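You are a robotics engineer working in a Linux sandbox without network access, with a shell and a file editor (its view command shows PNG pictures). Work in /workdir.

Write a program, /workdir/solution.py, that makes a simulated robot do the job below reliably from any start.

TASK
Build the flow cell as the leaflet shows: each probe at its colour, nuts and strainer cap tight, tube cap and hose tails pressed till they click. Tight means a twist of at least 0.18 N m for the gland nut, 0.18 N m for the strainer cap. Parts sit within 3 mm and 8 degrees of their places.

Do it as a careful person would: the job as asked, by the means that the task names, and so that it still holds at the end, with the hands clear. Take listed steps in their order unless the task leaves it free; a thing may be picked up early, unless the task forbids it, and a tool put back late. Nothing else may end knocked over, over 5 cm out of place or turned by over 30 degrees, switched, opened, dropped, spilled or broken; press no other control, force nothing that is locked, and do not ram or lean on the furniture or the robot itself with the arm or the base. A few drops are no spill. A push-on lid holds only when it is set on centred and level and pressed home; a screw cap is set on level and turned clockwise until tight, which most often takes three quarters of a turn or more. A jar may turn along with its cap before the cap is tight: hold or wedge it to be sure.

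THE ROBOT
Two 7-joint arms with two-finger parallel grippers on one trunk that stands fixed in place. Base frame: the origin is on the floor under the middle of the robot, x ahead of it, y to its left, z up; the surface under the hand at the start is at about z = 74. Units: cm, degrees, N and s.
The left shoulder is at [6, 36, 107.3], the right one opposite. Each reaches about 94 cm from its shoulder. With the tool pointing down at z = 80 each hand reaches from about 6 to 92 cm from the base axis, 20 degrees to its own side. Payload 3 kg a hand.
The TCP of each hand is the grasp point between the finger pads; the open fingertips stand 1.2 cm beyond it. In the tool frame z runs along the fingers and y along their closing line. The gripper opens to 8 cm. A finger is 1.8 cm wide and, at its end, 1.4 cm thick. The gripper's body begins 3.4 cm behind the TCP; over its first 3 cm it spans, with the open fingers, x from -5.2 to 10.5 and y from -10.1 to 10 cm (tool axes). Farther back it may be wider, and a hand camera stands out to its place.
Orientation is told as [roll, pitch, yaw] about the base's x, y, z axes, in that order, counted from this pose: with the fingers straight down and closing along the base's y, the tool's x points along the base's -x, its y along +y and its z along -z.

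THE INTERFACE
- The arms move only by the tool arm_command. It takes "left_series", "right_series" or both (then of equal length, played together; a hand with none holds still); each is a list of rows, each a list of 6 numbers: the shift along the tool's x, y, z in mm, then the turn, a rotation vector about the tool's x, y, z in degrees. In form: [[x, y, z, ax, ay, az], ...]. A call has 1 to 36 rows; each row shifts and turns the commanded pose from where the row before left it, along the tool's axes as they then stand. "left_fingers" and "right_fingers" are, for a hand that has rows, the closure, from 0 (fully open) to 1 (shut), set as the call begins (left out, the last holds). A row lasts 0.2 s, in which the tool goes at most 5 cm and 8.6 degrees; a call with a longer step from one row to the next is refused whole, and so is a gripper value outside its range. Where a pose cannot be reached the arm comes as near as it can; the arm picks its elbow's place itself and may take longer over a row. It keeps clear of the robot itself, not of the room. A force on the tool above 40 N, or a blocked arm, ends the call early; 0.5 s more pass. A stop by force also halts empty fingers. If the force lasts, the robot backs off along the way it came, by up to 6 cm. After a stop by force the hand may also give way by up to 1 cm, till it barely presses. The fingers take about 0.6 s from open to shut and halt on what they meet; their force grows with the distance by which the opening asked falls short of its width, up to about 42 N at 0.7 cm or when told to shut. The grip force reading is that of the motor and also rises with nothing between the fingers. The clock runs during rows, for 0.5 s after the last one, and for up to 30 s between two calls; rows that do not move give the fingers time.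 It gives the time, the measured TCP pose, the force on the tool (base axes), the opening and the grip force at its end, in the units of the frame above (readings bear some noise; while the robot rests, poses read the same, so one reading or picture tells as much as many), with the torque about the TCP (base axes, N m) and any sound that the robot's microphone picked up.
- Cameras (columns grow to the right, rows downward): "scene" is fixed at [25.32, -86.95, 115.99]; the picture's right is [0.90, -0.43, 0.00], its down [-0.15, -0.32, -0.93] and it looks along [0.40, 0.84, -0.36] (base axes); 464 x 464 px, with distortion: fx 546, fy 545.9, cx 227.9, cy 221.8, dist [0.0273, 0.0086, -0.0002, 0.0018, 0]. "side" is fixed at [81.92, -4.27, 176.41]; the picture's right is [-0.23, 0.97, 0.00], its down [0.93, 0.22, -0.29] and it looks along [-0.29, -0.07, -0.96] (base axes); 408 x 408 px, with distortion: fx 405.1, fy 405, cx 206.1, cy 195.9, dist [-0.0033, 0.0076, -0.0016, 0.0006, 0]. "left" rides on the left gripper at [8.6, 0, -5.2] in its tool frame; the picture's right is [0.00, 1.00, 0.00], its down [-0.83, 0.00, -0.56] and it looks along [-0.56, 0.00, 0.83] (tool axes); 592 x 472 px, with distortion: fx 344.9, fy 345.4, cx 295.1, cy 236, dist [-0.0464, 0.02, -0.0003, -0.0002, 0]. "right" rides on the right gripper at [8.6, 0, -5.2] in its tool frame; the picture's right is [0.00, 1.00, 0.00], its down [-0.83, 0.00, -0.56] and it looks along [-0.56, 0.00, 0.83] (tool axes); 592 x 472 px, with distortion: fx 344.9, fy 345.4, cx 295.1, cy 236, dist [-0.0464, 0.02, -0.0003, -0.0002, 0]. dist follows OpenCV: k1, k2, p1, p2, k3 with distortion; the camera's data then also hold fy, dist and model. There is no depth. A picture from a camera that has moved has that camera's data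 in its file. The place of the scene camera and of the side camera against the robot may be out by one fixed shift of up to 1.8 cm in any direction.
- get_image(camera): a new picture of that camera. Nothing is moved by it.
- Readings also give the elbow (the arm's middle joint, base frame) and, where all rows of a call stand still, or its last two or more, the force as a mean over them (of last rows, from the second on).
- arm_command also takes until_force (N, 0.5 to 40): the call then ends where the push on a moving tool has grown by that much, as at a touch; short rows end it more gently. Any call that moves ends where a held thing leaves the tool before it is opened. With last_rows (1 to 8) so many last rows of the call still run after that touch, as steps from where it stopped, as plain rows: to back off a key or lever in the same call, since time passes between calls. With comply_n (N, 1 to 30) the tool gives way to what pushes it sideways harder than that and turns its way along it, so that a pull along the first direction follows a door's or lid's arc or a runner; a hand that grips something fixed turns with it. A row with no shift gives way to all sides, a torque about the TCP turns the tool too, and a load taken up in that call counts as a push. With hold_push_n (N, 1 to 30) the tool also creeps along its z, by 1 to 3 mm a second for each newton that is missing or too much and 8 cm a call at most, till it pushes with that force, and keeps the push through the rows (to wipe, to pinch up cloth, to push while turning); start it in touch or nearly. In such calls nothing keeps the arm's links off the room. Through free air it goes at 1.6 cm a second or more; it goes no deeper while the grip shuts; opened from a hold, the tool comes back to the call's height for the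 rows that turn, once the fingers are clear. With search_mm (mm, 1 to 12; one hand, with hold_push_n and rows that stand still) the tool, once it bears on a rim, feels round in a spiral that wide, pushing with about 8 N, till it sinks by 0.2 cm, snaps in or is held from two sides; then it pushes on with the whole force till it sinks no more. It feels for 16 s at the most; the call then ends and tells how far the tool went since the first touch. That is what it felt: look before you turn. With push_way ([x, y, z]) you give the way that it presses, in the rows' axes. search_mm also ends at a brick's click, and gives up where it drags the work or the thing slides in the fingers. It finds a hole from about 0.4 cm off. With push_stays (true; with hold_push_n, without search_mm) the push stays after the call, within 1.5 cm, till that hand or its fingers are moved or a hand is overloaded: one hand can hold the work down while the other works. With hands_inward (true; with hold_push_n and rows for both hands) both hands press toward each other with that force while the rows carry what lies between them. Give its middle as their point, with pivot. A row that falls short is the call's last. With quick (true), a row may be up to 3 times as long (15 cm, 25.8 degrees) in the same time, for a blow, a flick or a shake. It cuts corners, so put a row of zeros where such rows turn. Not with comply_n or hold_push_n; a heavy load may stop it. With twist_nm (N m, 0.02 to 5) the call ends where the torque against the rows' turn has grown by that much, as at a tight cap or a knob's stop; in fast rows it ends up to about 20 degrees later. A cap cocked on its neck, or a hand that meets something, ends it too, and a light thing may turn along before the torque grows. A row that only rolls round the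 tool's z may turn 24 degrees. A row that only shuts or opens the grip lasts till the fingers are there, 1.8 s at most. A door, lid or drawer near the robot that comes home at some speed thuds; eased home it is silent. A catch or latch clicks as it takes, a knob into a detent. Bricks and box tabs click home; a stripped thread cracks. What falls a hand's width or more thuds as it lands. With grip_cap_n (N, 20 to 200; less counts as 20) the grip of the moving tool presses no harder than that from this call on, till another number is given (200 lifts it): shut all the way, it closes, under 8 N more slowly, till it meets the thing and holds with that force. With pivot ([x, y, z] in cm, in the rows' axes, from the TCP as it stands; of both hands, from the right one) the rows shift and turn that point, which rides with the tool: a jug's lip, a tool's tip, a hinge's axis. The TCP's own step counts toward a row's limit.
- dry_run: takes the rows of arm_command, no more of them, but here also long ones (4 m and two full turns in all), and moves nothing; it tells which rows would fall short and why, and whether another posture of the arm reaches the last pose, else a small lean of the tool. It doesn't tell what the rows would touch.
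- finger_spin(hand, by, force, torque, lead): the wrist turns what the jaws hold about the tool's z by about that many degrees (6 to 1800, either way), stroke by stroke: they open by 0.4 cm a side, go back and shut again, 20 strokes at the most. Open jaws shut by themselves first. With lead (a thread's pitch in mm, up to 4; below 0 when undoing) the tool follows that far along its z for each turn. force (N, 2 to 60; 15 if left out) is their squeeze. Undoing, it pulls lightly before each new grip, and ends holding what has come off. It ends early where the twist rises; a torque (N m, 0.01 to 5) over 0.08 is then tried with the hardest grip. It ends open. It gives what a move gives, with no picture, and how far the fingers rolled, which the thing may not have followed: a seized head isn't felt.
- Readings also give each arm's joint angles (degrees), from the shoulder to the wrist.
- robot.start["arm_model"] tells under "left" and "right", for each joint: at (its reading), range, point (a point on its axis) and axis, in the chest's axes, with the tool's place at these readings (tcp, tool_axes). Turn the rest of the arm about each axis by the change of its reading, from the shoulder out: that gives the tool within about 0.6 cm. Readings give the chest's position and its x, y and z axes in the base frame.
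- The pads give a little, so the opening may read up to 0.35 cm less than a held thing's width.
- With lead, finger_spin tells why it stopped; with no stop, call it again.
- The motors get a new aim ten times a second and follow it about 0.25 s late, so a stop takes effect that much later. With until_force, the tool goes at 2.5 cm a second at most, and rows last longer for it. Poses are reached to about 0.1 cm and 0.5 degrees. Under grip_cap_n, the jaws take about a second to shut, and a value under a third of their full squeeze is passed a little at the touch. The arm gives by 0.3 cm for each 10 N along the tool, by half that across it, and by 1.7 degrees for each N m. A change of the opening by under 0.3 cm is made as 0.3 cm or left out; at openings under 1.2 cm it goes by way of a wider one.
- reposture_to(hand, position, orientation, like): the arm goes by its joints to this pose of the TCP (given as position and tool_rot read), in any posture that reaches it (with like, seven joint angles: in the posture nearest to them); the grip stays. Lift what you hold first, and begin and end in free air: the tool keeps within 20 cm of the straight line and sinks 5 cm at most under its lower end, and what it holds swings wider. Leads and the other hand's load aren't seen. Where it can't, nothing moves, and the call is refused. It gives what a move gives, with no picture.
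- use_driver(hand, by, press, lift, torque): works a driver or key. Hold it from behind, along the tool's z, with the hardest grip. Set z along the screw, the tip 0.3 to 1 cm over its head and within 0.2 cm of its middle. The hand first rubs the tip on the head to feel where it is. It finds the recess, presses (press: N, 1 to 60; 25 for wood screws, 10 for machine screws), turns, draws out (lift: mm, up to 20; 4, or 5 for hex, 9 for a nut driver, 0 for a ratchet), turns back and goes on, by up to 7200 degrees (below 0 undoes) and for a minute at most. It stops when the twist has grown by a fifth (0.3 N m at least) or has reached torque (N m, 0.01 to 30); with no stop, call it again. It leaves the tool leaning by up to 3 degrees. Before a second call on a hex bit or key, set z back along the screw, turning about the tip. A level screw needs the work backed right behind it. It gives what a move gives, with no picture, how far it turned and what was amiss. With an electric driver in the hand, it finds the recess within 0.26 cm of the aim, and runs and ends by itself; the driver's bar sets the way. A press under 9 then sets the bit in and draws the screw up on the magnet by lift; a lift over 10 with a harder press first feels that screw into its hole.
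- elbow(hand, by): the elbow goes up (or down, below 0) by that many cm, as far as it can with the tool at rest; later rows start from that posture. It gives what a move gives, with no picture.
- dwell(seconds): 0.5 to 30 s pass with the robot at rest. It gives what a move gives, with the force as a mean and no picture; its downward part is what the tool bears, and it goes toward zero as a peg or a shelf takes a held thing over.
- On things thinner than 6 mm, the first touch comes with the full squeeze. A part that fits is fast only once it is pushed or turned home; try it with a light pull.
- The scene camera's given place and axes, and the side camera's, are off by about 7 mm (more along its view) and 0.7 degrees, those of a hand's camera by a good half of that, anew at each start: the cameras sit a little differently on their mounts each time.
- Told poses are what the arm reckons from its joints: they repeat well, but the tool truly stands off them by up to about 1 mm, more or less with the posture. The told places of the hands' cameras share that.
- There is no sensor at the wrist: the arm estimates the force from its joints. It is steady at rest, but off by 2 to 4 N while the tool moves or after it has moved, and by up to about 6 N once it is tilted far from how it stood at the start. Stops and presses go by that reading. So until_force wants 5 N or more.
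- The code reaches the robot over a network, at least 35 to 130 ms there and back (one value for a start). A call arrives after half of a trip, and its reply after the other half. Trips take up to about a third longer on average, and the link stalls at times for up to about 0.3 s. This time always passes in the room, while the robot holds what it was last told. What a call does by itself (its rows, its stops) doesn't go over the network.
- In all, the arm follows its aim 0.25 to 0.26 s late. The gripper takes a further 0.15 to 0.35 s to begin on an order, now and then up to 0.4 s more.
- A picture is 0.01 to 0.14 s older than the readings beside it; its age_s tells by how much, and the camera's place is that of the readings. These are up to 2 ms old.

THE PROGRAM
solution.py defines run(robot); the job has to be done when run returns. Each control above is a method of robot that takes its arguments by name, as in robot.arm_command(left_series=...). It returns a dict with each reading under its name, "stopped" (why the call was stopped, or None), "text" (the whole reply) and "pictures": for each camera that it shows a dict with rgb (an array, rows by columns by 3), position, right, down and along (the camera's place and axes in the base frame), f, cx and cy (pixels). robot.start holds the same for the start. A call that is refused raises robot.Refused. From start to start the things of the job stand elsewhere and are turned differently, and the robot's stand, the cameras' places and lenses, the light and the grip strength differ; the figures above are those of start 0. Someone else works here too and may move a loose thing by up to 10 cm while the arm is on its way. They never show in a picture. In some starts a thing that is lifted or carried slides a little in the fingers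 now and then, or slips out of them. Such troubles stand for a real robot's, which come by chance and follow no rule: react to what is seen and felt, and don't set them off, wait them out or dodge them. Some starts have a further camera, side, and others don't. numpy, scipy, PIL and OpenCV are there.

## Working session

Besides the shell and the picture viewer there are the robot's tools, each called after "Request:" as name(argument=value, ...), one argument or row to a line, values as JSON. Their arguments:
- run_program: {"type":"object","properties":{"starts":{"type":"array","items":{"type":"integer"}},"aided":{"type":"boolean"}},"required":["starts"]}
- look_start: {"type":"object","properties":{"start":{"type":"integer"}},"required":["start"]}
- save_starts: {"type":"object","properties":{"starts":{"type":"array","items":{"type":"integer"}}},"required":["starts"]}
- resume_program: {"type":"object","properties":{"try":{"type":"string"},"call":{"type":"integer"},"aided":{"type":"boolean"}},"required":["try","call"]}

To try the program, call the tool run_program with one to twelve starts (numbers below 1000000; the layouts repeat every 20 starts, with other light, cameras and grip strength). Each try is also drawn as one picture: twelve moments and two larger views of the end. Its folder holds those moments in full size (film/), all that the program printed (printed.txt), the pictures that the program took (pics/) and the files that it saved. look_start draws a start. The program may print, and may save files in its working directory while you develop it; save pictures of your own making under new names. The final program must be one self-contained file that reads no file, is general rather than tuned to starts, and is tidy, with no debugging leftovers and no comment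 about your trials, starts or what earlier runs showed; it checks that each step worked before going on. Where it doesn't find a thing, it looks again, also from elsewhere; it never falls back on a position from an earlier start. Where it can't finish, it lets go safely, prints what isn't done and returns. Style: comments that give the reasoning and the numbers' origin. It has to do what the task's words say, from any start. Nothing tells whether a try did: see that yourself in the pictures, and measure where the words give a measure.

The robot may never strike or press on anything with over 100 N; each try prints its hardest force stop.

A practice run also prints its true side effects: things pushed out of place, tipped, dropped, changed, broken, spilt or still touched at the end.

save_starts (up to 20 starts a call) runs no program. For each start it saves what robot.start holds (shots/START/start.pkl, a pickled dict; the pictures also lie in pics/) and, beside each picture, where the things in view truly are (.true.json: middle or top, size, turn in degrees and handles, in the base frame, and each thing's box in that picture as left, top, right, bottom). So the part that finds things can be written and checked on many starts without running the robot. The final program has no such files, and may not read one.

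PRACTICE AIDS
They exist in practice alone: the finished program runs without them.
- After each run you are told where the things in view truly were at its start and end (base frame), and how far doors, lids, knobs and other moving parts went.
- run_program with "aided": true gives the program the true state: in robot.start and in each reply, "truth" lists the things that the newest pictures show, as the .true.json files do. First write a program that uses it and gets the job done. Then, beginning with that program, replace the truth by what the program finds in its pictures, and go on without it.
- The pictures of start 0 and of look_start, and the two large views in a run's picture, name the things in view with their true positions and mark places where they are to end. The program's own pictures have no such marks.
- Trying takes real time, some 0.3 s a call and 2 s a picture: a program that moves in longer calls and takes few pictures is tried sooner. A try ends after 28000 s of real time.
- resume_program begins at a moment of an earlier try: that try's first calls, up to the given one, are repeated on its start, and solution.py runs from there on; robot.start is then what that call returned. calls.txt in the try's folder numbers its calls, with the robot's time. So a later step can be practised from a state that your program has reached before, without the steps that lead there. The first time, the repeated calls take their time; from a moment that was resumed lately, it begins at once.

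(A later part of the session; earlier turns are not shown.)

```bash
cd /workdir && cat src/50_map.py src/60_arm.py
```

```text
# ------------------------------------------------------- what is on the bench

def corners(low, high):
    return grid(*zip(low, high)).astype(float)


def prism(pose, x, y, half_x, half_y, top, radius=0.0):
    """An obstacle: a rounded rectangle, solid from its top down.

    A hand that is clear of such shapes can always rise straight up and come straight down.
    """
    return (*moved(pose, (x, y, 0))[:2], *pose[:2, 0], half_x, half_y, radius, top)


def part_prisms(part):
    level, steep = norm(part.axis[:2]), abs(part.axis[2])
    prisms = []
    for low, high, radius, _ in part.kind.drums:
        pose = flat(*part.at((low + high) / 2)[:2], bearing(part.axis))
        half, top = level * (high - low) / 2, max(part.at(low)[2], part.at(high)[2]) + level * radius
        prisms.append(prism(pose, 0, 0, half, 0, top, radius) if steep > 0.7
                      else prism(pose, 0, 0, half + steep * radius, radius, top))
    return prisms


def distances(points, prisms):
    """How far each point lies beside each prism."""
    x, y, cos, sin, half_x, half_y, radius, _ = prisms.T
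    x, y = points[:, :1] - x, points[:, 1:2] - y
    return np.maximum(np.hypot(np.maximum(abs(x * cos + y * sin) - half_x, 0),
                               np.maximum(abs(y * cos - x * sin) - half_y, 0)) - radius, 0)


def room(points, margins, prisms):
    """The least clearance of the points, in units of their margins (sideways, upward)."""
    middle = points.mean(0, keepdims=True)
    prisms = prisms[(distances(middle, prisms)[0] < np.linalg.norm((points - middle)[:, :2], axis=1).max() + 3)
                    & (prisms[:, -1] > points[:, 2].min() - 1.5)]
    above = np.maximum(points[:, 2:] - prisms[:, -1], 0)
    return float(np.hypot(distances(points, prisms) / margins[0], above / margins[1]).min(initial=3.0))


@dataclass
class Bench:
    block: np.ndarray = None
    leaflet: np.ndarray = None
    trays: dict = field(default_factory=dict)
    loose: list = field(default_factory=list)
    fitted: dict = field(default_factory=dict)     # the part in each seat

    @staticmethod
    def covers(point):
        return 36 < point[0] < 92 and abs(point[1]) < 72

    def floor_at(self, point):
        """The height of whatever a part would rest on here."""
        x, y, _ = moved(inverse(self.block), point)
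        for (*centre, top), _, outer in PORTS.values():
            if norm(np.subtract(centre, (x, y))) < outer + 0.4:
                return top
        if abs(x) < PLATE[0] and abs(y) < PLATE[1]:
            return BAR[1][2] if BAR[0][1] < y < BAR[1][1] else PLATE[2]
        on_tray = any((abs(moved(inverse(tray), point)[:2]) < TRAY[:2]).all() for tray in self.trays.values())
        return TRAY_FLOOR if on_tray else TABLE

    def open_area(self, view, on_block=False):
        """Where a picture can show a loose part: the leaflet and the labels have parts' colours."""
        area = view.free.copy()
        behind = LEAFLET[[1, 3]] * (1, 1, 0) + TABLE * Z
        view.paint(area, moved(self.leaflet, np.vstack([LEAFLET, behind])), 0)
        if not on_block:
            view.paint(area, moved(self.block, corners((*-PLATE[:2], TABLE), PLATE)), 0)
            view.paint(area, moved(self.block, corners(BAR[0], (*BAR[1][:2], 79.8))), 0)
        for part in self.fitted.values():
            view.paint(area, part.skin(None, 0.2), 0)
        return area

    def move_block(self, pose):
        self.fitted = {seat: part.carried(pose @ inverse(self.block)) for seat, part in self.fitted.items()}
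        self.block = pose

    def forget(self, part):
        same = [other for other in self.loose if other.kind is part.kind]
        self.loose.remove(min(same, key=lambda other: norm(other.middle - part.middle)))

    def without(self, part):
        return replace(self, loose=[other for other in self.loose if other is not part])

    def obstacles(self):
        prisms = [prism(np.eye(4), 0, 0, 200, 200, TABLE)]
        if self.block is not None:
            prisms += [prism(self.block, 0, 0, *PLATE), prism(self.block, 0, 1, 14.1, 2.4, BAR[1][2])]
            prisms += [prism(self.block, x, y, 0, 0, top, outer) for (x, y, top), _, outer in PORTS.values()]
        if self.leaflet is not None:
            # A stair of ten steps covers the slope; a ledge holds the leaflet's foot.
            for up in np.arange(10)[:, None] / 10 * LEAFLET_UP:
                prisms.append(prism(self.leaflet, up[0] + 8, 0, 8, LEAFLET_HALF + 0.5,
                                    LEAFLET[0, 2] + up[2] + LEAFLET_UP[2] / 10))
            prisms.append(prism(self.leaflet, 0, 0, 1.5, LEAFLET_HALF + 0.5, TABLE + 1))
        for side, tray in self.trays.items():
            prisms.append(prism(tray, 0, 0, *TRAY[:2], TRAY_FLOOR))
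            for k in (1, -1):
                prisms += [prism(tray, k * (TRAY[0] - 0.15), 0, 0.15, *TRAY[1:]),
                           prism(tray, 0, k * (TRAY[1] - 0.15), TRAY[0], 0.15, TRAY[2])]
            prisms += [prism(tray, x, y, 0, 0, top, outer) for x, y, top, _, outer in HOLDERS[side]]
        for part in (*self.loose, *self.fitted.values()):
            prisms += part_prisms(part)
        return np.float32(prisms)


# ------------------------------------------------------------ hands and arms

CARRY = 87.3          # whatever travels stays above this: the finished cell is 86 high
GIVE = 0.015          # cm by which the arm yields sideways to a newton
# An arm waits far enough out that joint 2 is well off zero; there, joints 1 and 3 would line up.
HOME, HOME_JOINTS = np.array([63, 57, 98]), [-20, 15, 0, 113, 0, 52, -20]


@lru_cache(4096)
def tool_axes(yaw, lean):
    """The fingers always close along a level line. A positive lean raises the camera's side."""
    return turn(Z, yaw) @ turn(Y, lean) @ FINGERS_DOWN


def yaw_and_lean(tool):
    return np.degrees([np.arctan2(-tool[0, 1], tool[1, 1]), np.arctan2(tool[2, 0], -tool[2, 2])])


def overhang(lean):
    """How far the lowest corner of a finger (1.2 long, 1.8 wide) is below the TCP."""
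    return 1.2 * np.cos(np.radians(lean)) + 0.9 * abs(np.sin(np.radians(lean)))


def shell(low, high, step):
    """Points on the faces of a box."""
    points = grid(*(spaced(a, b, step) for a, b in zip(low, high)))
    return points[((points == low) | (points == high)).any(1)]


def hand_body():
    """The hand without its fingers, in the tool frame; the housing thickens toward the wrist."""
    housing = shell((-2.1, -10.2, -10), (2.1, 10.2, -3.4), 1.05)
    housing[:, 0] *= 1 + 0.08 * (-3.4 - housing[:, 2])
    wrist = [ring(z * Z, 4.6, 1, 1.5)[0] for z in spaced(-26, -10, 2)]
    return np.vstack([housing, *wrist,
                      shell((-5.2, -1.6, -8), (-2.7, 1.6, -4), 0.8),        # box opposite the camera
                      shell((7.5, -1.7, -8), (10.9, 1.7, -4.6), 0.85),      # camera
                      shell((2.5, -1.2, -9.5), (7.5, 1.2, -7.3), 1.2)])     # its strut


HAND_BODY = hand_body()
WRIST_BALL = 6.5 * unit(shell((-1, -1, -1), (1, 1, 1), 0.4))


@lru_cache(64)
def finger_points(gap):
    """A finger is 1.45 thick at its tip and 3 at its root."""
    finger = shell((-0.9, 0, -3.3), (0.9, 1.45, 1.2), 0.45)
    finger[:, 1] = gap / 2 + finger[:, 1] * (1 + 0.24 * (1.2 - finger[:, 2]))
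    return np.vstack([finger, finger * (1, -1, 1)])


def endwise(held):
    """Whether the pads bear on a held part's ends; otherwise they bear on its sides."""
    return abs(held.axis[1]) > 0.7


def contact(held, margin=0.0):
    """The width of a held part between the pads, and the length along which they touch it."""
    if endwise(held):
        return held.kind.length, 2 * held.kind.drums[0][2]
    heights = np.arange(0.025, held.kind.length, 0.05)
    x, _, z = (held.at(0) + heights[:, None] * held.axis).T
    heights = heights[(abs(x) < 0.9 + margin) & (z > -0.65 - margin) & (z < 1.2 + margin)]
    radii = np.array([max(radius for low, high, radius, _ in held.kind.drums if low <= height <= high)
                      for height in heights] + [0])
    return 2 * radii.max(), 0.05 * np.sum(radii[:-1] == radii.max())


def viewpoint(point, distance, yaw, lean):
    """The tool pose that has a point at this distance, a little above the picture's middle."""
    axes = tool_axes(yaw, lean)
    return frame(point - axes @ moved(TOLD_MOUNT, distance * unit((0, -0.1, 1))), axes)


class Arm:
    """One arm: its readings, its motions and its camera."""

    def __init__(self, robot, name, readings):
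        self.robot, self.name, self.side, self.readings = robot, name, SIDE[name], readings
        self.shoulder = np.array([6, 36 * self.side, 107.3])
        self.home = frame(HOME * (1, self.side, 1), tool_axes(0, 0))
        self.mount = TOLD_MOUNT
        self.offset = np.zeros(3)    # makes both arms agree on where the block is
        self.bias = np.zeros(3)      # of the position reading against the camera's exact place
        self.aim = self.pose         # the commanded pose, to which all rows are added
        self.held = None             # the part in the fingers, in the tool frame
        self.held_gap = 0.0
        self.setbacks = 0            # how many steps have failed since it was gripped
        self.heard = ""
        self.mishaps = []            # poses in which something went wrong
        self.wound_up = False        # a joint has run into its limit

    def read(self, what):
        return np.array(self.readings[f"{self.name}_{what}"], float)

    @property
    def pose(self):
        axes = Rotation.from_euler("xyz", self.read("tool_rot"), degrees=True).as_matrix() @ FINGERS_DOWN
        return frame(self.read("position") - self.bias + self.offset, axes)

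    @property
    def gap(self):
        return float(self.read("finger_gap"))

    @property
    def parked(self):
        return norm((self.aim - self.home)[:3, 3]) < 2

    def posture(self, tool):
        """With the elbow up: the wrist centre, its distance from the shoulder, its roll and its bend.

        From arm_model: upper arm 32.7, forearm 39.3; the wrist centre lies 20.7 behind the TCP
        and 8.8 to the side of the tool's axis from which the forearm comes.
        """
        pointing = tool[:3, 2]
        hub = wrist = tool[:3, 3] - 20.7 * pointing
        for _ in range(3):
            span = norm(wrist - self.shoulder)
            line = (wrist - self.shoulder) / span
            droop = np.arccos(min(1, (39.3 ** 2 + span ** 2 - 32.7 ** 2) / (2 * 39.3 * span)))
            forearm = np.cos(droop) * line - np.sin(droop) * unit(Z - line[2] * line)
            out = unit(forearm - (forearm @ pointing) * pointing)
            wrist = hub - 8.8 * out
        roll = np.degrees(np.arctan2(-out @ tool[:3, 1], -out @ tool[:3, 0]))
        bend = angle_between(forearm, pointing) * np.sign(out[:2] @ line[:2])
        return wrist, norm(wrist - self.shoulder), wrapped(self.side * roll + 45) - 45, bend

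    def strain(self, tool):
        """What a pose costs the arm; infinite if it, or the way down to it, is out of reach.

        The arm is straight at 72; joint 7 rolls from -209 to 119; a nearly straight wrist
        makes the joints whirl; and the other hand waits beyond y = 30. A pose like one
        that has failed costs more, so that the next attempt is made another way.
        """
        cost = 1.5 * sum(norm((tool - pose)[:2, 3]) < 3 and norm((tool - pose)[:3, :3]) < 0.8
                         for pose in self.mishaps)
        for pose in (tool, raised(tool, max(0, 95 - tool[2, 3]))):
            _, span, roll, bend = self.posture(pose)
            if span > 70.7 or bend < 14 or not -195 < roll < 105 or self.side * pose[1, 3] < -30:
                return np.inf
            cost += max(0, span - 66) / 8 + max(0, 30 - bend) / 24 + abs(roll + 20) / 400
        return cost + 0.5 * self.parked

    def within_reach(self, tool):
        """The pose, drawn toward the shoulder as far as need be."""
        while self.posture(tool)[1] > 70.7:
            tool = shifted(tool, unit((self.shoulder - tool[:3, 3]) * (1, 1, 0)))
        return tool

    def in_passing(self, tool):
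        """A pose on the way, set more upright where the wrist would be nearly straight."""
        yaw, lean = yaw_and_lean(tool)
        while self.posture(tool)[3] < 40 and abs(lean) > 3:
            lean *= 0.85
            tool = frame(tool[:3, 3], tool_axes(yaw, lean))
        return self.within_reach(tool)

    def unwrapped_yaw(self, tool):
        """The tool's yaw counted so that going from one to another keeps joint 7 in its range."""
        yaw = yaw_and_lean(tool)[0]
        about = bearing(tool[:3, 3] - self.shoulder) + self.side * self.posture(tool)[2]
        return about + wrapped(yaw - about)

    def send(self, rows, gap=None, **options):
        """Plays rows; returns why they were stopped, if they were."""
        if gap is not None:
            options[f"{self.name}_fingers"] = float(np.clip(1 - gap / 8, 0, 1))
        for first in range(0, len(rows), 36):
            series = np.array(rows[first:first + 36], float).tolist()
            reply = self.robot.arm_command(**{f"{self.name}_series": series}, **options)
            self.readings.update(reply)
            self.heard += str(reply.get("heard", ""))
            stopped = reply["stopped"] or ("out of reach" if "out of reach" in reply["text"] else None)
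            if stopped:
                self.aim = self.pose
                break
        if self.held and self.gap < self.held_gap - 0.45:
            name, self.held = self.held.kind.name, None
            raise Failed(f"the {name} slipped out of the {self.name} hand", near=self.aim[:3, 3])
        return stopped

    def follow(self, poses, step=4.6, still=0, **options):
        rows = []
        for pose in poses:
            shift = pose[:3, 3] - self.aim[:3, 3]
            spin = Rotation.from_matrix(self.aim[:3, :3].T @ pose[:3, :3]).as_rotvec(degrees=True)
            count = int(max(norm(shift) / step, norm(spin) / 8.5)) + 1
            rows += [[*(10 * shift / count @ self.aim[:3, :3] @ turn(spin, k / count)), *spin / count]
                     for k in range(count)]
            self.aim = pose
        return self.send(rows + [[0] * 6] * still, **options)

    def go(self, *poses, **options):
        """A move through free air."""
        stopped = self.follow(poses, **options)
        if stopped == "out of reach":
            stopped = self.follow(poses[-1:], **options)
        if stopped == "out of reach":
            self.wound_up = True
            self.mishaps.append(poses[-1])
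            raise Failed(f"the {self.name} hand does not reach its pose")
        if stopped:
            self.follow([], still=2)     # time for emptied fingers to shut, so that a slip shows
            raise Failed(f"the {self.name} hand was stopped on its way ({stopped})", near=self.aim[:3, 3])

    def lifted(self, tool, prisms):
        """The pose raised until the hand and its load are above all things and clear of the leaflet."""
        points = [HAND_BODY, finger_points(2.0)] + ([self.held.skin()] if self.held else [])
        points = moved(tool, np.vstack(points))
        rise = max(0, CARRY - points[:, 2].min())
        while room(points + rise * Z, (1.5, 1.0), prisms) < 1:
            rise += 1
        return raised(tool, rise)

    def travel(self, goal, prisms, **options):
        """Straight up, over, and straight down; a goal close by is approached directly."""
        if self.wound_up:
            self.park(prisms)
        ends = [(*self.lifted(pose, prisms)[:3, 3], self.unwrapped_yaw(pose), yaw_and_lean(pose)[1])
                for pose in (self.aim, goal)]
        change = np.subtract(*ends)
        if norm(goal[:2, 3] - self.aim[:2, 3]) > 2 or norm(change[3:]) > 12:
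            count = int(max(norm(change[:3]) / 4.2, norm(change[3:]) / 8.3)) + 2
            way = [self.lifted(frame(point[:3], tool_axes(*point[3:])), prisms)
                   for point in np.linspace(*ends, count)]
            way[1:-1] = [self.lifted(self.in_passing(pose), prisms) for pose in way[1:-1]]
            if way[0][2, 3] > self.aim[2, 3] + 0.3:
                self.go(way[0])
            if way[-1][2, 3] < goal[2, 3] + 0.3:
                return self.go(*way[1:-1], goal, **options)
            self.go(*way[1:], gap=options.get("gap"))
        return self.go(goal, **options)

    def park(self, prisms):
        """Goes home, and there puts the elbow back up: the reach is reckoned for that posture."""
        if self.parked and not self.wound_up:
            return
        self.wound_up = False
        try:
            self.travel(self.home, prisms)
        except Failed:
            if not self.wound_up:
                raise
            # A move by the joints may sink 5 on its way.
            self.follow([raised(self.lifted(self.aim, prisms), 6)])
        if self.wound_up or abs(self.read("joint angles") - HOME_JOINTS).max() > 35:
            self.wound_up = False
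            try:
                reply = self.robot.reposture_to(hand=self.name, position=self.home[:3, 3].tolist(),
                                                orientation=[0, 0, 0], like=HOME_JOINTS)
            except self.robot.Refused:
                reply = self.robot.elbow(hand=self.name, by=10)
            self.readings.update(reply)
            self.aim = self.pose

    def look(self):
        """A picture. Its camera's place has no noise, so it also tells where the tool really is."""
        picture = self.robot.get_image(camera=self.name)["pictures"][self.name]
        view = View(picture, self.mount, self.gap, self.offset)
        self.bias = self.bias + 0.3 * (self.pose - view.tool)[:3, 3]
        self.aim = view.tool
        return view

    def grip(self, held):
        """Shuts the fingers; the opening tells whether the part is between them."""
        width = contact(held)[0]
        self.follow([], still=1, gap=0, grip_cap_n=20 if held.kind in DELICATE else 200)
        if self.gap > width + 0.2:
            self.follow([], still=3)
        # The pads give by up to 0.35.
        if not width - 0.35 < self.gap < width + 0.2:
            message = f"the fingers shut to {self.gap:.1f} cm, but the {held.kind.name} is {width:.1f} wide"
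            self.release(max(width, self.gap) + 0.7)
            raise Failed(message, near=self.aim[:3, 3])
        self.held, self.held_gap, self.setbacks = held, self.gap, 0

    def release(self, gap):
        self.held = None
        self.follow([], still=1, gap=gap)

    def lower(self, goal, step, force=8):
        """A guarded move; returns how far short of the goal a touch ended it."""
        self.follow([goal], step, until_force=force)
        return norm((self.aim - goal)[:3, 3])

    def feel_in(self):
        """Lets a part that bears on a rim feel its way into the opening."""
        self.follow([], still=3, hold_push_n=10, search_mm=3, push_way=(-self.aim[2, :3]).tolist())
        self.aim = self.pose

    def press(self):
        """Pushes down, some 4 N more at each step, until it clicks or nears the 40 N limit.

        The arm bends outward under the load. That would jam the part, so each step also
        gives way to the sideways force.
        """
        unloaded = self.read("ft_force")
        for _ in range(16):
            force = self.read("ft_force") - unloaded
            if self.clicked or force[2] > 33:
                break
            if self.follow([shifted(self.aim, GIVE * force * (1, 1, 0) - 0.2 * Z)], still=1):
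                break
        self.follow([self.pose], still=1)

    @property
    def clicked(self):
        return "snap" in self.heard or "click" in self.heard

    def roll(self, degrees, step=24, lead=0.0, **options):
        """Rolls the tool, clockwise if positive, and advances it by lead for each turn."""
        count = int(abs(degrees) / step) + 1
        advance = lead * degrees / 360
        self.aim = self.aim @ frame(advance * Z, turn(Z, degrees))
        return self.send([[0, 0, 10 * advance / count, 0, 0, degrees / count]] * count, **options)
```

```bash
cd /workdir && cat src/20_view.py src/30_bench.py
```

```text
# ------------------------------------------------------ pictures and edges

# An edge is looked for in a weighted sum of the channels, its "mark". The colours' weights
# add up to zero, so they are blind to shadows and to grey things.
MARKS = {
    "light": np.ones(3) / 3, "dark": -np.ones(3) / 3, "either": np.ones(3) / 3,
    "orange": unit((0.79, -0.22, -0.57)), "red": unit((0.82, -0.41, -0.41)),
    "yellow": unit((0.55, 0.25, -0.80)), "brass": unit((0.63, 0.13, -0.76)),
    "green": unit((-0.62, 0.77, -0.15)), "blue": unit((-0.62, -0.15, 0.77)),
    "purple": unit((-0.09, -0.66, 0.75)), "cyan": unit((-0.78, 0.18, 0.60)),
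}
# An edge that may be either lighter or darker is found by chance more often.
WORTH = {"either": 0.4}
# The usual strength of each colour, as a share of the brightness.
SATURATION = {"orange": 0.95, "red": 1.0, "yellow": 0.84, "brass": 0.66, "green": 0.54,
              "blue": 0.8, "purple": 0.5, "cyan": 0.12}
# The hand camera in the tool frame, as told; Arm.mount holds the true place.
TOLD_MOUNT = frame((8.656, 0, -5.237), np.array(
    [[0, 1, 0], [-0.82694, 0, -0.56230], [-0.56230, 0, 0.82694]]).T)
# Corners of a finger in the tool frame; y counts from the pad's face.
FINGER_HULL = np.array([(x, y, z) for x in (-1.0, 1.0) for y, z in (
    (0.0, 1.1), (1.45, 1.1), (0.0, -0.9), (1.2, -3.4), (3.0, -3.4))])


class View:
    """One picture of a hand camera, with the lens and the colour cast taken out."""

    def __init__(self, picture, mount, gap, offset=0.0):
        self.focal = np.array([picture["f"], picture["fy"]], np.float32)
        self.centre = np.array([picture["cx"], picture["cy"]], np.float32)
        lens = np.array([[picture["f"], 0, picture["cx"]],
                         [0, picture["fy"], picture["cy"]], [0, 0, 1]])
        self.size = picture["rgb"].shape[1::-1]
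        maps = cv2.initUndistortRectifyMap(
            lens, np.array(picture["dist"]), None, lens, self.size, cv2.CV_32FC1)
        rgb = cv2.remap(picture["rgb"].astype(np.float32), *maps, cv2.INTER_CUBIC,
                        borderMode=cv2.BORDER_REPLICATE)
        # Most of any picture is grey bench, so its median colour is the cast.
        coarse = cv2.resize(rgb, None, fx=0.125, fy=0.125, interpolation=cv2.INTER_AREA) + 1
        coarse = coarse[coarse.mean(2) >= np.median(coarse.mean(2))]
        self.rgb = rgb / np.median(coarse / coarse.mean(1, keepdims=True), axis=0)
        self.soft = cv2.GaussianBlur(self.rgb, (0, 0), 0.7)
        self.light = cv2.GaussianBlur(self.rgb.mean(2), (0, 0), 3)
        self.grain = np.diff(self.soft[::7], axis=1).reshape(-1, 3)
        axes = np.column_stack([picture["right"], picture["down"], picture["along"]])
        told = frame(np.add(picture["position"], offset), Rotation.from_matrix(axes).as_matrix())
        self.tool, self.gap, self.slopes, self.tints = told @ inverse(TOLD_MOUNT), gap, {}, {}
        self.set_mount(mount)

    def set_mount(self, mount):
        self.mount, self.pose = mount, self.tool @ mount
        self.eye, self.to_camera = self.pose[:3, 3], inverse(self.pose)
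        self.scale = 0.85 * self.focal[0] / max(self.eye[2] - TABLE, 10)   # pixels a cm, roughly
        self.free = np.zeros(self.size[::-1], np.uint8)
        self.free[4:-4, 4:-4] = 1
        for side in (1, -1):
            finger = (FINGER_HULL + Y * self.gap / 2) * (1, side, 1)
            self.paint(self.free, moved(self.tool, finger), 0)
        self.slopes.clear()

    def lens(self, in_camera):
        return in_camera[..., :2] / np.maximum(in_camera[..., 2:], 0.5) * self.focal + self.centre

    def project(self, points):
        return self.lens(moved(self.to_camera, points))

    def paint(self, image, corners, value):
        """Fills the picture of a convex body, as far as it is before the camera."""
        hull = cv2.convexHull(np.clip(self.project(corners), -2e4, 2e4).round().astype(np.int32))
        cv2.fillConvexPoly(image, hull, value)

    def without(self, parts):
        """The same picture with these parts masked."""
        view = copy(self)
        view.free, view.slopes = self.free.copy(), {}
        for part in parts:
            self.paint(view.free, part.skin(None, 0.12), 0)
        return view

    def at_height(self, pixel, z):
        ray = self.pose[:3, :3] @ np.append((pixel - self.centre) / self.focal, 1)
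        return self.eye + ray * (z - self.eye[2]) / min(ray[2], -0.05)

    @staticmethod
    def sample(image, pixels, how=cv2.INTER_LINEAR):
        flat_pixels = np.float32(pixels).reshape(-1, pixels.shape[-2], 2)
        values = cv2.remap(image, flat_pixels, None, how)
        return values.reshape(pixels.shape[:-1] + image.shape[2:])

    def sees(self, points):
        return self.sample(self.free, self.project(points), cv2.INTER_NEAREST) > 0

    def colour(self, points):
        """The median colour at those of the points that are in view, or None."""
        points = points[self.sees(points)]
        if len(points) < 3:
            return None
        return np.median(self.sample(self.soft, self.project(points)), axis=0)

    def tinted(self, mark):
        """1 where a pixel has this colour, -1 where it has not, and 0 where glare, shade or a finger may hide it."""
        if mark not in self.tints:
            light, amount = self.soft.mean(2), self.soft @ np.float32(MARKS[mark])
            has = ((amount > 0.4 * SATURATION[mark] * (light + 6))
                   & (amount > 0.9 * np.linalg.norm(self.soft - light[..., None], axis=2)))
            self.tints[mark] = np.where(has, 1, -1 * ((self.soft.max(2) < 225) & (light > 22))).astype(np.int8)
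        return np.where(self.free, self.tints[mark], self.tints[mark] > 0)

    def faint(self, mark, light):
        """The slope (levels a pixel) from which an edge counts: above shading and grain."""
        return 0.03 * SATURATION.get(mark, 1) * light + 1.5 * np.median(abs(self.grain @ MARKS[mark]))

    def slope(self, mark, blur):
        """The mark's gradient, squashed so that every clear edge has length 1, and the mask."""
        if (mark, blur) not in self.slopes:
            self.slopes = dict(list(self.slopes.items())[-2:])     # each takes 3 MB, so few are kept
            image = cv2.GaussianBlur(self.rgb @ np.float32(MARKS[mark]), (0, 0), blur)
            slope = np.dstack(np.gradient(image)[::-1])
            size = np.sqrt((slope ** 2).sum(2) + self.faint(mark, self.light) ** 2)
            self.slopes[mark, blur] = np.float32(np.dstack([slope * (self.free / size)[..., None], self.free]))
        return self.slopes[mark, blur]

    def nearest_edges(self, pixels, normals, mark, span):
        """Offset along each normal to the best edge within span pixels, and its clearness."""
        steps = np.arange(-span - 1, span + 1.01, 0.5)
        line = pixels[:, None] + steps[:, None] * normals[:, None]
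        aside = (normals[:, ::-1] * (1, -1))[:, None]
        profile = sum(self.sample(self.soft, line + k * aside) for k in (-1, 0, 1)) @ MARKS[mark] / 3
        rise, steps = profile[:, 2:] - profile[:, :-2], steps[1:-1]
        if mark == "either":
            rise = abs(rise)
        before, here, after = rise[:, :-2], rise[:, 1:-1], rise[:, 2:]
        faint = self.faint(mark, self.sample(self.light, pixels))[:, None] + 0.01
        clear = np.where((here > before) & (here >= after) & (here > 0),
                         here ** 2 / (here ** 2 + faint ** 2), 0)
        pick = np.arange(len(pixels)), np.argmax(
            clear * np.sqrt(abs(here)) * np.exp(-0.5 * (steps[1:-1] / span) ** 2), axis=1)
        bend = np.minimum(before[pick] - 2 * here[pick] + after[pick], -1e-6)
        offset = steps[1:-1][pick[1]] + np.clip(0.25 * (before - after)[pick] / bend, -0.5, 0.5)
        return offset, clear[pick]


# An outline is a function of the eye's place in a thing's own frame. It gives a list of
# (mark, points, normals); each normal stands on the plane through the eye and the edge
# and points to the side where the mark is higher.

def edge_normals(eye, points, tangents, brighter):
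    normals = unit(np.cross(tangents, points - eye))
    return normals * np.where((normals * brighter).sum(1) < 0, -1, 1)[:, None]


def straight(start, end, brighter, step=0.5):
    """Points, tangents and bright sides along a line, short of its corners."""
    start, end = np.array(start, float), np.array(end, float)
    count = max(2, int(norm(end - start) / step))
    points = start + (np.arange(count) + 1)[:, None] / (count + 1) * (end - start)
    return points, np.tile(end - start, (count, 1)), np.tile(np.array(brighter, float), (count, 1))


def rectangle(centre, half_x, half_y, inside, step=0.5):
    """The sides of a level rectangle; inside is 1 for a bright one and -1 for a dark one."""
    sides = []
    for out, run in ((half_x * X, half_y * Y), (half_y * Y, half_x * X)):
        sides += [straight(centre + k * out - run, centre + k * out + run, -k * inside * out, step)
                  for k in (1, -1)]
    return sides


def ring(centre, radius, inside, step=0.25):
    angles = np.linspace(0, 2 * np.pi, max(12, int(2 * np.pi * radius / step)), endpoint=False)
    out = np.column_stack([np.cos(angles), np.sin(angles), 0 * angles])
    return centre + radius * out, np.cross(Z, out), -inside * out


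def rims(heights, radius):
    return np.vstack([ring(height * Z, radius, 1, 0.2)[0] for height in heights])


def joined(pieces):
    return tuple(np.vstack(part) for part in zip(*pieces))


def box_entry(eye, points, low, high):
    """How far toward each point (1 = there) the sight line enters the box; inf if never."""
    way = np.where(abs(points - eye) < 1e-9, 1e-9, points - eye)
    a, b = (np.array(low) - eye) / way, (np.array(high) - eye) / way
    entry, leave = np.minimum(a, b).max(1), np.maximum(a, b).min(1)
    return np.where(entry < leave, entry, np.inf)


def drum_entry(eye, points, low, high, radius):
    """The same for a cylinder round the z axis."""
    way = np.where(abs(points - eye) < 1e-9, 1e-9, points - eye)
    square = (way[:, :2] ** 2).sum(1)
    middle = -(way[:, :2] @ eye[:2]) / square
    half = middle ** 2 - (eye[:2] @ eye[:2] - radius ** 2) / square
    root = np.sqrt(np.maximum(half, 0))
    a, b = (low - eye[2]) / way[:, 2], (high - eye[2]) / way[:, 2]
    entry = np.maximum(middle - root, np.minimum(a, b))
    leave = np.minimum(middle + root, np.maximum(a, b))
    return np.where((entry < leave) & (leave > 0), entry, np.inf)


def traced(outline, in_camera):
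    """An outline as the camera has it: (mark, points, normals in the picture)."""
    return [(mark, points, unit((normals @ in_camera[:3, :3].T)[:, :2]))
            for mark, points, normals in outline(inverse(in_camera)[:3, 3]) if len(points)]


def sweep(views, outline, pose, shifts, blur):
    """Edge agreement of a thing at each of the shifts from its pose; blur is in cm."""
    score = np.zeros(len(shifts))
    for view in views:
        in_camera = view.to_camera @ pose
        distance = norm(view.eye - (*pose[:2, 3], max(pose[2, 3], TABLE)))
        width = np.clip(round(2 * blur * view.focal[0] / distance) / 2, 1.5, 5)
        steps = np.float32(shifts @ view.pose[:3, :3])[:, None]
        for mark, points, normals in traced(outline, in_camera):
            pixels = view.lens(np.float32(moved(in_camera, points)) + steps)
            slope = view.sample(view.slope(mark, width), pixels, cv2.INTER_NEAREST)
            agree = np.einsum("ijk,jk->ij", slope[..., :2], np.float32(normals))
            # A point in view that finds no edge counts against the place.
            agree = abs(agree) - 0.15 * slope[..., 2] if mark == "either" else agree
            score += WORTH.get(mark, 1.0) * (agree - 0.2 * slope[..., 2]).sum(1)
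    return score


@dataclass
class Fit:
    values: np.ndarray
    found: float      # edge points that lie on an edge of the picture
    seen: float       # edge points that should

    @property
    def share(self):
        return self.found / max(self.seen, 1)

    @property
    def evidence(self):
        """Found points speak for a pose, missing ones against it."""
        return self.found - 0.4 * self.seen


def fit_edges(sights, start, leeway, spans):
    """Gauss-Newton fit of outlines to edges, searching less widely in each round.

    A sight is (view, outline, pose in the camera as a function of the values, masked);
    leeway is how far each value is expected to be from its start. Two more unknowns take
    up the pixels by which blur makes bright areas grow and coloured ones shrink.
    """
    count = len(start)
    start, leeway = np.append(start, (0.0, -0.3)), np.append(leeway, (0.2, 0.2))
    values = start.copy()
    for span in spans:
        slopes, offsets, clears, worths = [], [], [], []
        for view, outline, pose_of, masked in sights:
            poses = [pose_of(values[:count] + nudge) for nudge in (0, *1e-3 * np.eye(count))]
            for mark, points, normals in traced(outline, poses[0]):
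                pixels = view.lens(np.array([moved(pose, points) for pose in poses]))
                keep = view.sample(view.free, pixels[0], cv2.INTER_NEAREST) >= masked
                if not keep.any():
                    continue
                pixels, normals = pixels[:, keep], normals[keep]
                grow = np.array({"light": (1, 0), "dark": (-1, 0), "either": (0, 0)}.get(mark, (0, 1)))
                offset, clear = view.nearest_edges(
                    pixels[0] - (grow @ values[count:]) * normals, normals, mark, span)
                slope = ((pixels[1:] - pixels[0]) * normals).sum(2).T / 1e-3
                slopes.append(np.column_stack([slope, np.tile(-grow, (len(slope), 1))]))
                offsets.append(offset)
                clears.append(clear)
                worths.append(np.full(len(clear), WORTH.get(mark, 1.0)))
        if not slopes:
            return Fit(values[:count], 0, 0)
        slope, offset, worth = np.vstack(slopes), np.hstack(offsets), np.hstack(worths)
        clear = worth * np.hstack(clears)
        step, scatter = 0 * values, max(0.5, span / 4)
        for _ in range(5):
            # Cauchy weights; neighbouring points err alike, so four count as one.
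            weight = clear / (scatter ** 2 + (offset - slope @ step) ** 2) / 4
            step = np.linalg.solve(slope.T * weight @ slope + np.diag(leeway ** -2.0),
                                   slope.T @ (weight * offset) + (start - values) / leeway ** 2)
        values += step
    return Fit(values[:count], float(clear @ np.exp(-0.5 * (offset - slope @ step) ** 2)), worth.sum())


def fit_pose(views, outline, pose_of, start, leeway, spans):
    """Fits a thing whose pose in the base frame is a function of the values."""
    return fit_edges([(view, outline, lambda v, c=view.to_camera: c @ pose_of(v), True)
                      for view in views], start, leeway, spans)


def peaks(scores, places, count, apart):
    """Indices of the best scores whose places lie apart."""
    scores, picked = np.array(scores), []
    while len(picked) < count and np.isfinite(scores.max()):
        picked.append(scores.argmax())
        scores[np.linalg.norm(places - places[picked[-1]], axis=1) < apart] = -np.inf
    return picked


def search_bench(views, outline, xs, ys, yaws):
    """The fit (x, y, yaw) of an outline somewhere within these bounds.

    A coarse pass over the whole range gives a few likely places; each is then tried finely.
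    """
    def likely(xs, ys, yaws, blur, count):
        middle = np.array([np.mean(xs), np.mean(ys), 0])
        places = grid(xs, ys, [0])
        scores = np.array([sweep(views, outline, flat(*middle[:2], yaw), places - middle, blur)
                           for yaw in yaws])
        return [(*places[k, :2], yaws[scores[:, k].argmax()]) for k in peaks(scores.max(0), places, count, 2)]

    near = spaced(-1.8, 1.8, 0.15)
    fine = [likely(x + near, y + near, yaw + spaced(-3, 3, 1), 0.14, 1)[0]
            for x, y, yaw in likely(spaced(*xs, 0.6), spaced(*ys, 0.6), spaced(*yaws, 3), 0.33, 6)]
    return max((fit_pose(views, outline, lambda v: flat(*v), place, (0.5, 0.5, 2), (4, 3, 2))
                for place in fine), key=lambda fit: fit.evidence)


# ------------------------------------------------- block, trays and leaflet

# The block's frame: x runs toward the OUT end, z is the base frame's.
PLATE = np.array([14.48, 5.98, 75.48])
BAR = (-14.1, -1.4, PLATE[2]), (14.1, 3.4, 78.5)
# Middle of each opening's rim, its bore's radius and its outer radius.
PORTS = {
    "strainer": ((-12, 1, 79.6), 0.95, 1.35), "sight": ((12, 1, 78.78), 1.05, 1.35),
    0: ((-6, 1, 79.8), 0.89, 1.25), 1: ((0, 1, 79.8), 0.89, 1.25), 2: ((6, 1, 79.8), 0.89, 1.25),
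    "in": ((-12, -4, 77.2), 0.53, 0.98), "out": ((12, -4, 77.2), 0.53, 0.98),
}
BLOCK_LEVELS = (PLATE[2], 77.2, 78.5, 79.8)     # on which a fallen part may come to lie
LABELS = [np.array([x, -0.855, 78.5]) for x in (-6, 0, 6)]


@lru_cache(None)
def block_edges(step):
    """Edges of the block, and for each the way in which its face falls off, if any."""
    bar = joined(rectangle(np.array([0, 1, 78.5]), 14.1, 2.4, 1, step))
    plate = joined(rectangle(PLATE[2] * Z, *PLATE[:2], -1, step))
    marks = [side for label in LABELS for side in rectangle(label, 1.795, 0.445, -1, step)]
    for x in (-8.8, 8.8):
        marks += rectangle(np.array([x, -4, PLATE[2]]), 1.205, 0.555, 1, step)
    marks = joined(marks + [ring(centre, bore, -1, step / 2) for centre, bore, _ in PORTS.values()])
    return (*joined([bar, plate, marks]), np.vstack([-bar[2], plate[2], 0 * marks[2]]))


def block_outline(eye, step=0.5):
    points, tangents, brighter, falls = block_edges(step)
    # An edge above a wall that faces the eye has too little contrast.
    keep = ((eye - points) * falls).sum(1) <= 0
    keep &= box_entry(eye, points, *BAR) > 0.995
    for (x, y, top), _, outer in PORTS.values():
        keep &= drum_entry(eye - (x, y, 0), points - (x, y, 0), TABLE, top, outer) > 0.995
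    return [("light", points[keep], edge_normals(eye, points, tangents, brighter)[keep])]


def find_block(views):
    """(x, y, yaw) of the block, anywhere on the bench between the trays."""
    return search_bench(views, lambda eye: block_outline(eye, 1.5), (46, 78), (-26, 26), (-180, 177))


def label_colours(views, block):
    """The colour of the label at each of the three probe ports."""
    names = ("blue", "yellow", "red")
    votes = np.zeros((3, 3))
    for view in views:
        for port, label in enumerate(LABELS):
            colour = view.colour(moved(block, label + grid(spaced(-1.6, 1.6, 0.2), (-0.3, 0.3), [0])))
            if colour is not None:
                votes[port] += [MARKS[name] @ colour / colour.mean() for name in names]
    order = max(permutations(range(3)), key=lambda order: votes[range(3), order].sum())
    return [names[k] for k in order]


def pad_outline(eye, gap):
    """The borders of the black finger pads, in the tool frame."""
    pieces = []
    for side in (1, -1):
        inner, face, heel = (side * (gap / 2 + y) for y in (0.2, 0.94, 0.8))
        pieces += [straight((0.92, face, -0.55), (0.92, face, 0.87), side * Y, 0.1),
                   straight((0.92, inner, 0.92), (0.92, face, 0.92), Z, 0.1),
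                   straight((-0.65, heel, -0.65), (0.82, heel, -0.65), side * Y, 0.1),
                   straight((-0.75, inner, -0.65), (-0.75, heel, -0.65), -X, 0.1)]
    points, tangents, brighter = joined(pieces)
    return [("light", points, edge_normals(eye, points, tangents, brighter))]


def calibrate(views, block):
    """The camera's true mount, and the fit of the block (x, y, yaw, z) that goes with it.

    Seen from several sides the block fixes the mount's tilt and its place across the tool;
    the finger pads tie the camera to the very fingers that will hold the parts. The mount
    is off by millimetres, which is up to 25 pixels at the pads: hence the wide first rounds.
    """
    def mount(v):
        return TOLD_MOUNT @ frame(v[4:7], turn(v[7:10]))

    blocks = [(view, block_outline, lambda v, t=view.tool: inverse(t @ mount(v)) @ flat(*v[:4]), True)
              for view in views]
    pads = [(view, lambda eye, gap=view.gap: pad_outline(eye, gap), lambda v: inverse(mount(v)), False)
            for view in views]
    leeway = [2, 2, 3, 0.1, 0.5, 0.5, 0.5, 0.7, 0.7, 0.7]
    fit = fit_edges(blocks, [*block, 0, 0, 0, 0, 0, 0, 0], leeway, (14, 12, 10, 8, 6, 4, 3))
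    fit = fit_edges(blocks + pads, fit.values, leeway, (12, 9, 6, 4, 3, 2, 2))
    return mount(fit.values), fit


def spot_block(cameras):
    """The block's rough place, from a list of pictures for each camera that is not calibrated yet.

    Such cameras may disagree by over 1 cm. So each picture proposes a place by itself,
    and the one is taken that suits them all best once their mounts are set free.
    """
    guesses = [find_block([view]).values for views in cameras for view in views]
    fits = max(([calibrate(views, guess)[1] for views in cameras] for guess in guesses),
               key=lambda fits: sum(fit.evidence for fit in fits))
    return max(fits, key=lambda fit: fit.evidence).values[:3]


# A tray's frame lies in its middle; holders are (x, y, top, bore, outer radius).
TRAY = np.array([10.25, 11.75, 75.1])
TRAY_FLOOR = 74.5
HOLDERS = {
    "left": [(6.6, y, 76.4, 0.7, 1.0) for y in (-7, 0, 7)],
    "right": [(6.6, 0, 76.0, 1.08, 1.35), (-6.6, 7, 75.5, 0.55, 0.85),
              (-6.6, 0, 75.5, 0.55, 0.85), (-6.6, -7, 74.9, 0.63, 0.9)],
}


def tray_outline(eye, side):
    """The dark tray against the table: the foot of its near walls, the rim of its far ones."""
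    points, tangents, brighter = joined(rectangle(0 * Z, *TRAY[:2], -1, 1.0))
    points[:, 2] = np.where(((eye - points) * brighter).sum(1) > 0, TABLE + 0.2, TRAY[2] - 0.1)
    rings = [ring((x, y, top), bore, -1) for x, y, top, bore, _ in HOLDERS[side] if x < 0]
    points, tangents, brighter = joined([(points, tangents, brighter), *rings])
    return [("light", points, edge_normals(eye, points, tangents, brighter))]


def find_tray(views, side):
    return search_bench(views, lambda eye: tray_outline(eye, side), (48, 76),
                        sorted(SIDE[side] * np.array([10, 55])), (-30, 30))


# The leaflet leans back; its frame lies in the middle of its lower edge, x away from the robot.
LEAFLET_HALF = 21.0
LEAFLET_UP = 29.7 * np.array([np.cos(np.radians(60)), 0, np.sin(np.radians(60))])
LEAFLET = np.array([(0, k * LEAFLET_HALF, TABLE + 0.55) + up * LEAFLET_UP for k in (1, -1) for up in (0, 1)])


def leaflet_outline(eye):
    left, left_top, right, right_top = LEAFLET
    points, tangents, brighter = joined([
        straight(left, right, LEAFLET_UP, 1.0), straight(left, left_top, -Y, 1.0),
        straight(right, right_top, Y, 1.0)])
    return [("light", points, edge_normals(eye, points, tangents, brighter))]


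def find_leaflet(views):
    return search_bench(views, leaflet_outline, (70, 94), (-26, 26), (-24, 24))
```

```bash
cd /workdir && ls runs | tail -20; ls runs/016* | head -30; cat dev/hook.py dev/stress.py dev/replay.py dev/lg.sh dev/build.sh
```

```text
014_start114
014_start115
014_start116
014_start117
015_start120
015_start122
015_start123
015_start133
015_start135
015_start137
015_start138
015_start139
016_start124
016_start125
016_start127
016_start129
016_start140
016_start141
016_start146
016_start152
runs/016_start124:
calls.txt
film
film.png
log.txt
look0003.pk
look0005.pk
look0007.pk
look0009.pk
look0012.pk
look0014.pk
look0016.pk
look0018.pk
look0020.pk
look0022.pk
look0024.pk
look0027.pk
look0029.pk
look0031.pk
look0034.pk
look0040.pk
look0043.pk
look0045.pk
look0051.pk
look0054.pk
look0057.pk
look0065.pk
look0074.pk
look0080.pk
look0083.pk


# ---- dev hook (not part of the final program)
import pickle as _pk, traceback as _tb, time as _tm
np.set_printoptions(precision=2, suppress=True, linewidth=200)
_S = dict(n=0, t=0.0, job=None, truth=None)
def _log(*a):
    with open('log.txt', 'a') as f: print(f"{_S['n']:4d} {_S['t']:6.1f}", *a, file=f)
def _pp(p): return None if p is None else (p.kind.name, p.pose, p.sunk)
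def _d(x):
    if isinstance(x, Part): return f"<{x.kind.name} {x.at(0)} ax{x.axis}" + (f" sh{x.fit.share:.2f}>" if x.fit else ">")
    if isinstance(x, Move): return f"[{x.cost:.1f} {x.arm.name} {x.tool[:3,3]} {yaw_and_lean(x.tool).round()} gap{x.gap:.1f}]" if x.arm else f"[{x.cost:.1f}]"
    if isinstance(x, Fit): return f"fit{x.values} sh{x.share:.2f}"
    if isinstance(x, Arm): return x.name
    if isinstance(x, (list, tuple)): return ' '.join(_d(y) for y in x)
    if isinstance(x, np.ndarray): return f"{x[:3,3]}" if x.shape == (4, 4) else str(x) if x.size < 5 else ''
    if isinstance(x, float): return f"{x:.2f}"
    return str(x) if isinstance(x, (Seat, int, str, type(None))) else ''
class _Proxy:
    def __init__(s, r): s._r = r; s.start = r.start; s.Refused = r.Refused
    def __getattr__(s, name):
        def call(**k):
            o = getattr(s._r, name)(**k); _S['n'] += 1; _S['t'] = o.get('time_s', _S['t']); j = _S['job']
            if name == 'get_image':
                h = k['camera']; a = [a for a in j.arms if a.name == h][0]; b = j.bench
                _pk.dump(dict(pic={q: v for q, v in o['pictures'][h].items() if q != 'rgb'}, hand=h, gap=a.gap, mount=a.mount, offset=a.offset, held=_pp(a.held), truth=o.get('truth'),
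                              block=b.block, leaflet=b.leaflet, trays=b.trays, loose=[_pp(p) for p in b.loose], fitted={j.seats.index(q): _pp(p) for q, p in b.fitted.items()}), open(f"look{_S['n']:04d}.pk", 'wb'))
                _log('  look', h, a.pose[:3, 3])
            elif name == 'arm_command':
                h = 'left' if 'left_series' in k else 'right'
                x = {q: v for q, v in k.items() if 'series' not in q and q != 'push_way'}
                _log('   ', h[0], len(k[h + '_series']), x or '', np.array(o[h + '_position']), np.array(o[h + '_tool_rot']), 'F', np.array(o[h + '_ft_force']), 'T', o[h + '_ft_torque'][2], 'g', o[h + '_finger_gap'], o[h + '_finger_force'], o.get('heard') or '', (o['stopped'] or '')[:110], 'OUT-OF-REACH' * ('out of reach' in o['text']))
            else: _log('   ', name)
            return o
        return call
def _wrap(owner, name, before):
    f = owner[name] if isinstance(owner, dict) else getattr(owner, name)
    def g(*a, **k):
        if before: _log('>>', name, _d(a[1:]))
        try: r = f(*a, **k)
        except Failed as e:
            if before: _log('!!', name, e)
            raise
        if not before: _log('  =', name, _d(r))
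        return r
    owner.__setitem__(name, g) if isinstance(owner, dict) else setattr(owner, name, g)
for _n in 'relocate refit_held refit_block find_in_port find_parts calibrate find_block find_tray find_leaflet label_colours'.split(): _wrap(globals(), _n, False)
for _n in 'survey review search inspect fetch put_down hand_over insert press_home tighten find_block_again'.split(): _wrap(Job, _n, True)
for _n in 'lower'.split(): _wrap(Arm, _n, False)
_init = Job.__init__
def _init2(s, r): _init(s, r); _S['job'] = s
Job.__init__ = _init2
_run = run
def run(robot):
    try: _run(_Proxy(robot))
    finally: print(f"sim {_S['t']:.0f}s calls {_S['n']} cpu {_tm.process_time():.0f}s")
_adv = Job.advance
def _adv2(s, seat):
    if _S['t'] > 1500: raise Lost('dev time limit')
    return _adv(s, seat)
Job.advance = _adv2
# ---- dev only: injected drops
_rng = None; _drops = {}
_send = Arm.send
def _send2(s, rows, gap=None, **o):
    name = s.held.kind.name.replace('blue ', '').replace('red ', '').replace('yellow ', '') if s.held else None
    if name in _drops and 'until_force' not in o and 'twist_nm' not in o and s.held.fit is not None or name in _drops and _drops[name][0] == 'lift' and 'twist_nm' not in o and 'until_force' not in o:
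        phase, u, skip = _drops[name]
        d = s.aim[:3, 3] - s.pose[:3, 3]; job = _S['job']
        near = norm((s.aim[:3, 3] - job.bench.block[:3, 3])[:2]) < 16 and s.aim[2, 3] < 97
        now = 'transit' if norm(d[:2]) > 8 and near else 'lift' if d[2] > 5 and norm(d[:2]) < 2 else 'descent' if d[2] < -3 and norm(d[:2]) < 2 and near else None
        if now == phase and not all(a.held for a in job.arms):
            _drops[name] = (phase, u, skip - 1)
            if skip == 0:
                del _drops[name]
                moving = [r for r in rows if any(r)]; k = max(0, int(u * len(moving)) - 1); held, s.held = s.held, None
                if k: _send(s, moving[:k])
                _send(s, moving[k:k + 2], gap=s.gap + 1.0); _send(s, [[0] * 6] * 2, gap=0)
                s.aim = s.pose; _log('## DROP', held.kind.name, phase, round(u, 2), s.aim[:3, 3]); print('## DROP', held.kind.name, phase, s.aim[:3, 3].round(1))
                raise Failed(f"the {held.kind.name} slipped out of the {s.name} hand", near=s.aim[:3, 3])
    return _send(s, rows, gap, **o)
Arm.send = _send2
_run3 = run
def run(robot):
    global _rng
    _rng = np.random.default_rng(int(abs(np.array(robot.start['pictures']['scene']['rgb'], float).sum())))
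    for name in _rng.choice(['seal', 'probe', 'nut', 'screen', 'strainer cap', 'sight tube', 'float', 'tube cap', 'hose tail'], 5, replace=False):
        _drops[str(name)] = (str(_rng.choice(['lift', 'transit', 'descent'], p=[.15, .6, .25])), _rng.uniform(.45, 1), int(_rng.integers(3 if name in ('seal', 'probe', 'nut') else 2 if name == 'hose tail' else 1)))
    _log('drops', _drops); _run3(robot)
def _adv3(s, seat):
    if _S['t'] > 1900: raise Lost('dev time limit')
    _S.setdefault('t0', {}).setdefault(seat, _S['t'])
    try:
        if _S['t'] - _S['t0'][seat] > 330: raise Lost('seat time limit')
        return _adv(s, seat)
    except Lost as e:
        print('## GIVEN UP', seat, e); _log('## GIVEN UP', seat, e)
        for a in s.arms:
            if a.held: s.attempt('x', s.put_down, a)
        s.bench.fitted[seat] = seat.expected(s.bench); seat.done = True
        for q in s.seats:
            if q.mate is seat and seat.kind is TUBE: q.done = True; s.bench.fitted[q] = q.expected(s.bench)
Job.advance = _adv3
from prog import *
import json,glob,functools
from PIL import Image
KN={k.name:k for k in KINDS}
@functools.lru_cache(None)
def index(run):
    out=[]
    for f in sorted(glob.glob(f'/workdir/runs/{run}/pics/*.json')):
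        if 'true' in f: continue
        j=json.load(open(f)); out.append((f[:-5]+'.png',np.array(j['position']),j))
    return out
def pp(t): return None if t is None else Part(KN[t[0]],t[1],None,t[2])
def look(run,n):
    d=load(f'/workdir/runs/{run}/look{n:04d}.pk'); pic=dict(d['pic'])
    ns=sorted(int(f[-7:-3]) for f in glob.glob(f'/workdir/runs/{run}/look*.pk'))
    I=[e for e in index(run) if not e[0].split('/')[-1].startswith('000')]
    e=I[ns.index(n)] if len(I)==len(ns) else min(I,key=lambda e:norm(e[1]-pic['position']))
    assert norm(e[1]-pic['position'])<.03
    pic['rgb']=np.array(Image.open(e[0]).convert('RGB'))
    v=View(pic,d['mount'],d['gap'],d['offset']); v.truth=d['truth']; v.hand=d['hand']; v.held=pp(d['held']); v.file=e[0]
    seats=leaflet_steps(['blue','yellow','red']); v.seats=seats
    v.bench=Bench(d['block'],d['leaflet'],d['trays'],[pp(t) for t in d['loose']],{seats[k]:pp(t) for k,t in d['fitted'].items()})
    return v
def crop(v,point,half=70,scale=3,items=(),gain=1.2):
    im=draw(v,items,scale,gain,mask=False); c=(v.project(np.array([point]))[0]*scale).astype(int); h=int(half*scale)
    im=cv2.copyMakeBorder(im,h,h,h,h,cv2.BORDER_CONSTANT); c=np.clip(c,0,np.array(im.shape[1::-1])-2*h)
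    return im[c[1]:c[1]+2*h,c[0]:c[0]+2*h].copy()
def sheet(ims,name,cols=4,labels=None):
    ims=[i.copy() for i in ims]
    for k,i in enumerate(ims):
        if labels: cv2.putText(i,str(labels[k]),(5,18),0,.55,(0,255,255),2)
    ims+=[0*ims[0]]*(-len(ims)%cols)
    cv2.imwrite(f'/workdir/v/{name}.png',np.vstack([np.hstack(ims[k:k+cols]) for k in range(0,len(ims),cols)]))
#!/bin/bash
# lg.sh run from to
awk -v a=$2 -v b=$3 '$1>=a && $1<=b' /workdir/runs/$1/log.txt | sed "s/left_fingers/lf/; s/right_fingers/rf/; s/99999[0-9]*//; s/0000000[0-9]*//; s/stopped in row/STOP/; s/the force on the tool changed by as much as was asked.*/touch/; s/(left hand): //; s/(right hand): //; s/'//g; s/until_force/uf/; s/grip_cap_n/cap/; s/  */ /g" | cut -c1-${4:-170}
#!/bin/bash
cd /workdir; cat src/*.py > solution.py; [ -n "$1" ] && cat dev/$1.py >> solution.py; python3 -m py_compile solution.py && wc -l solution.py
```

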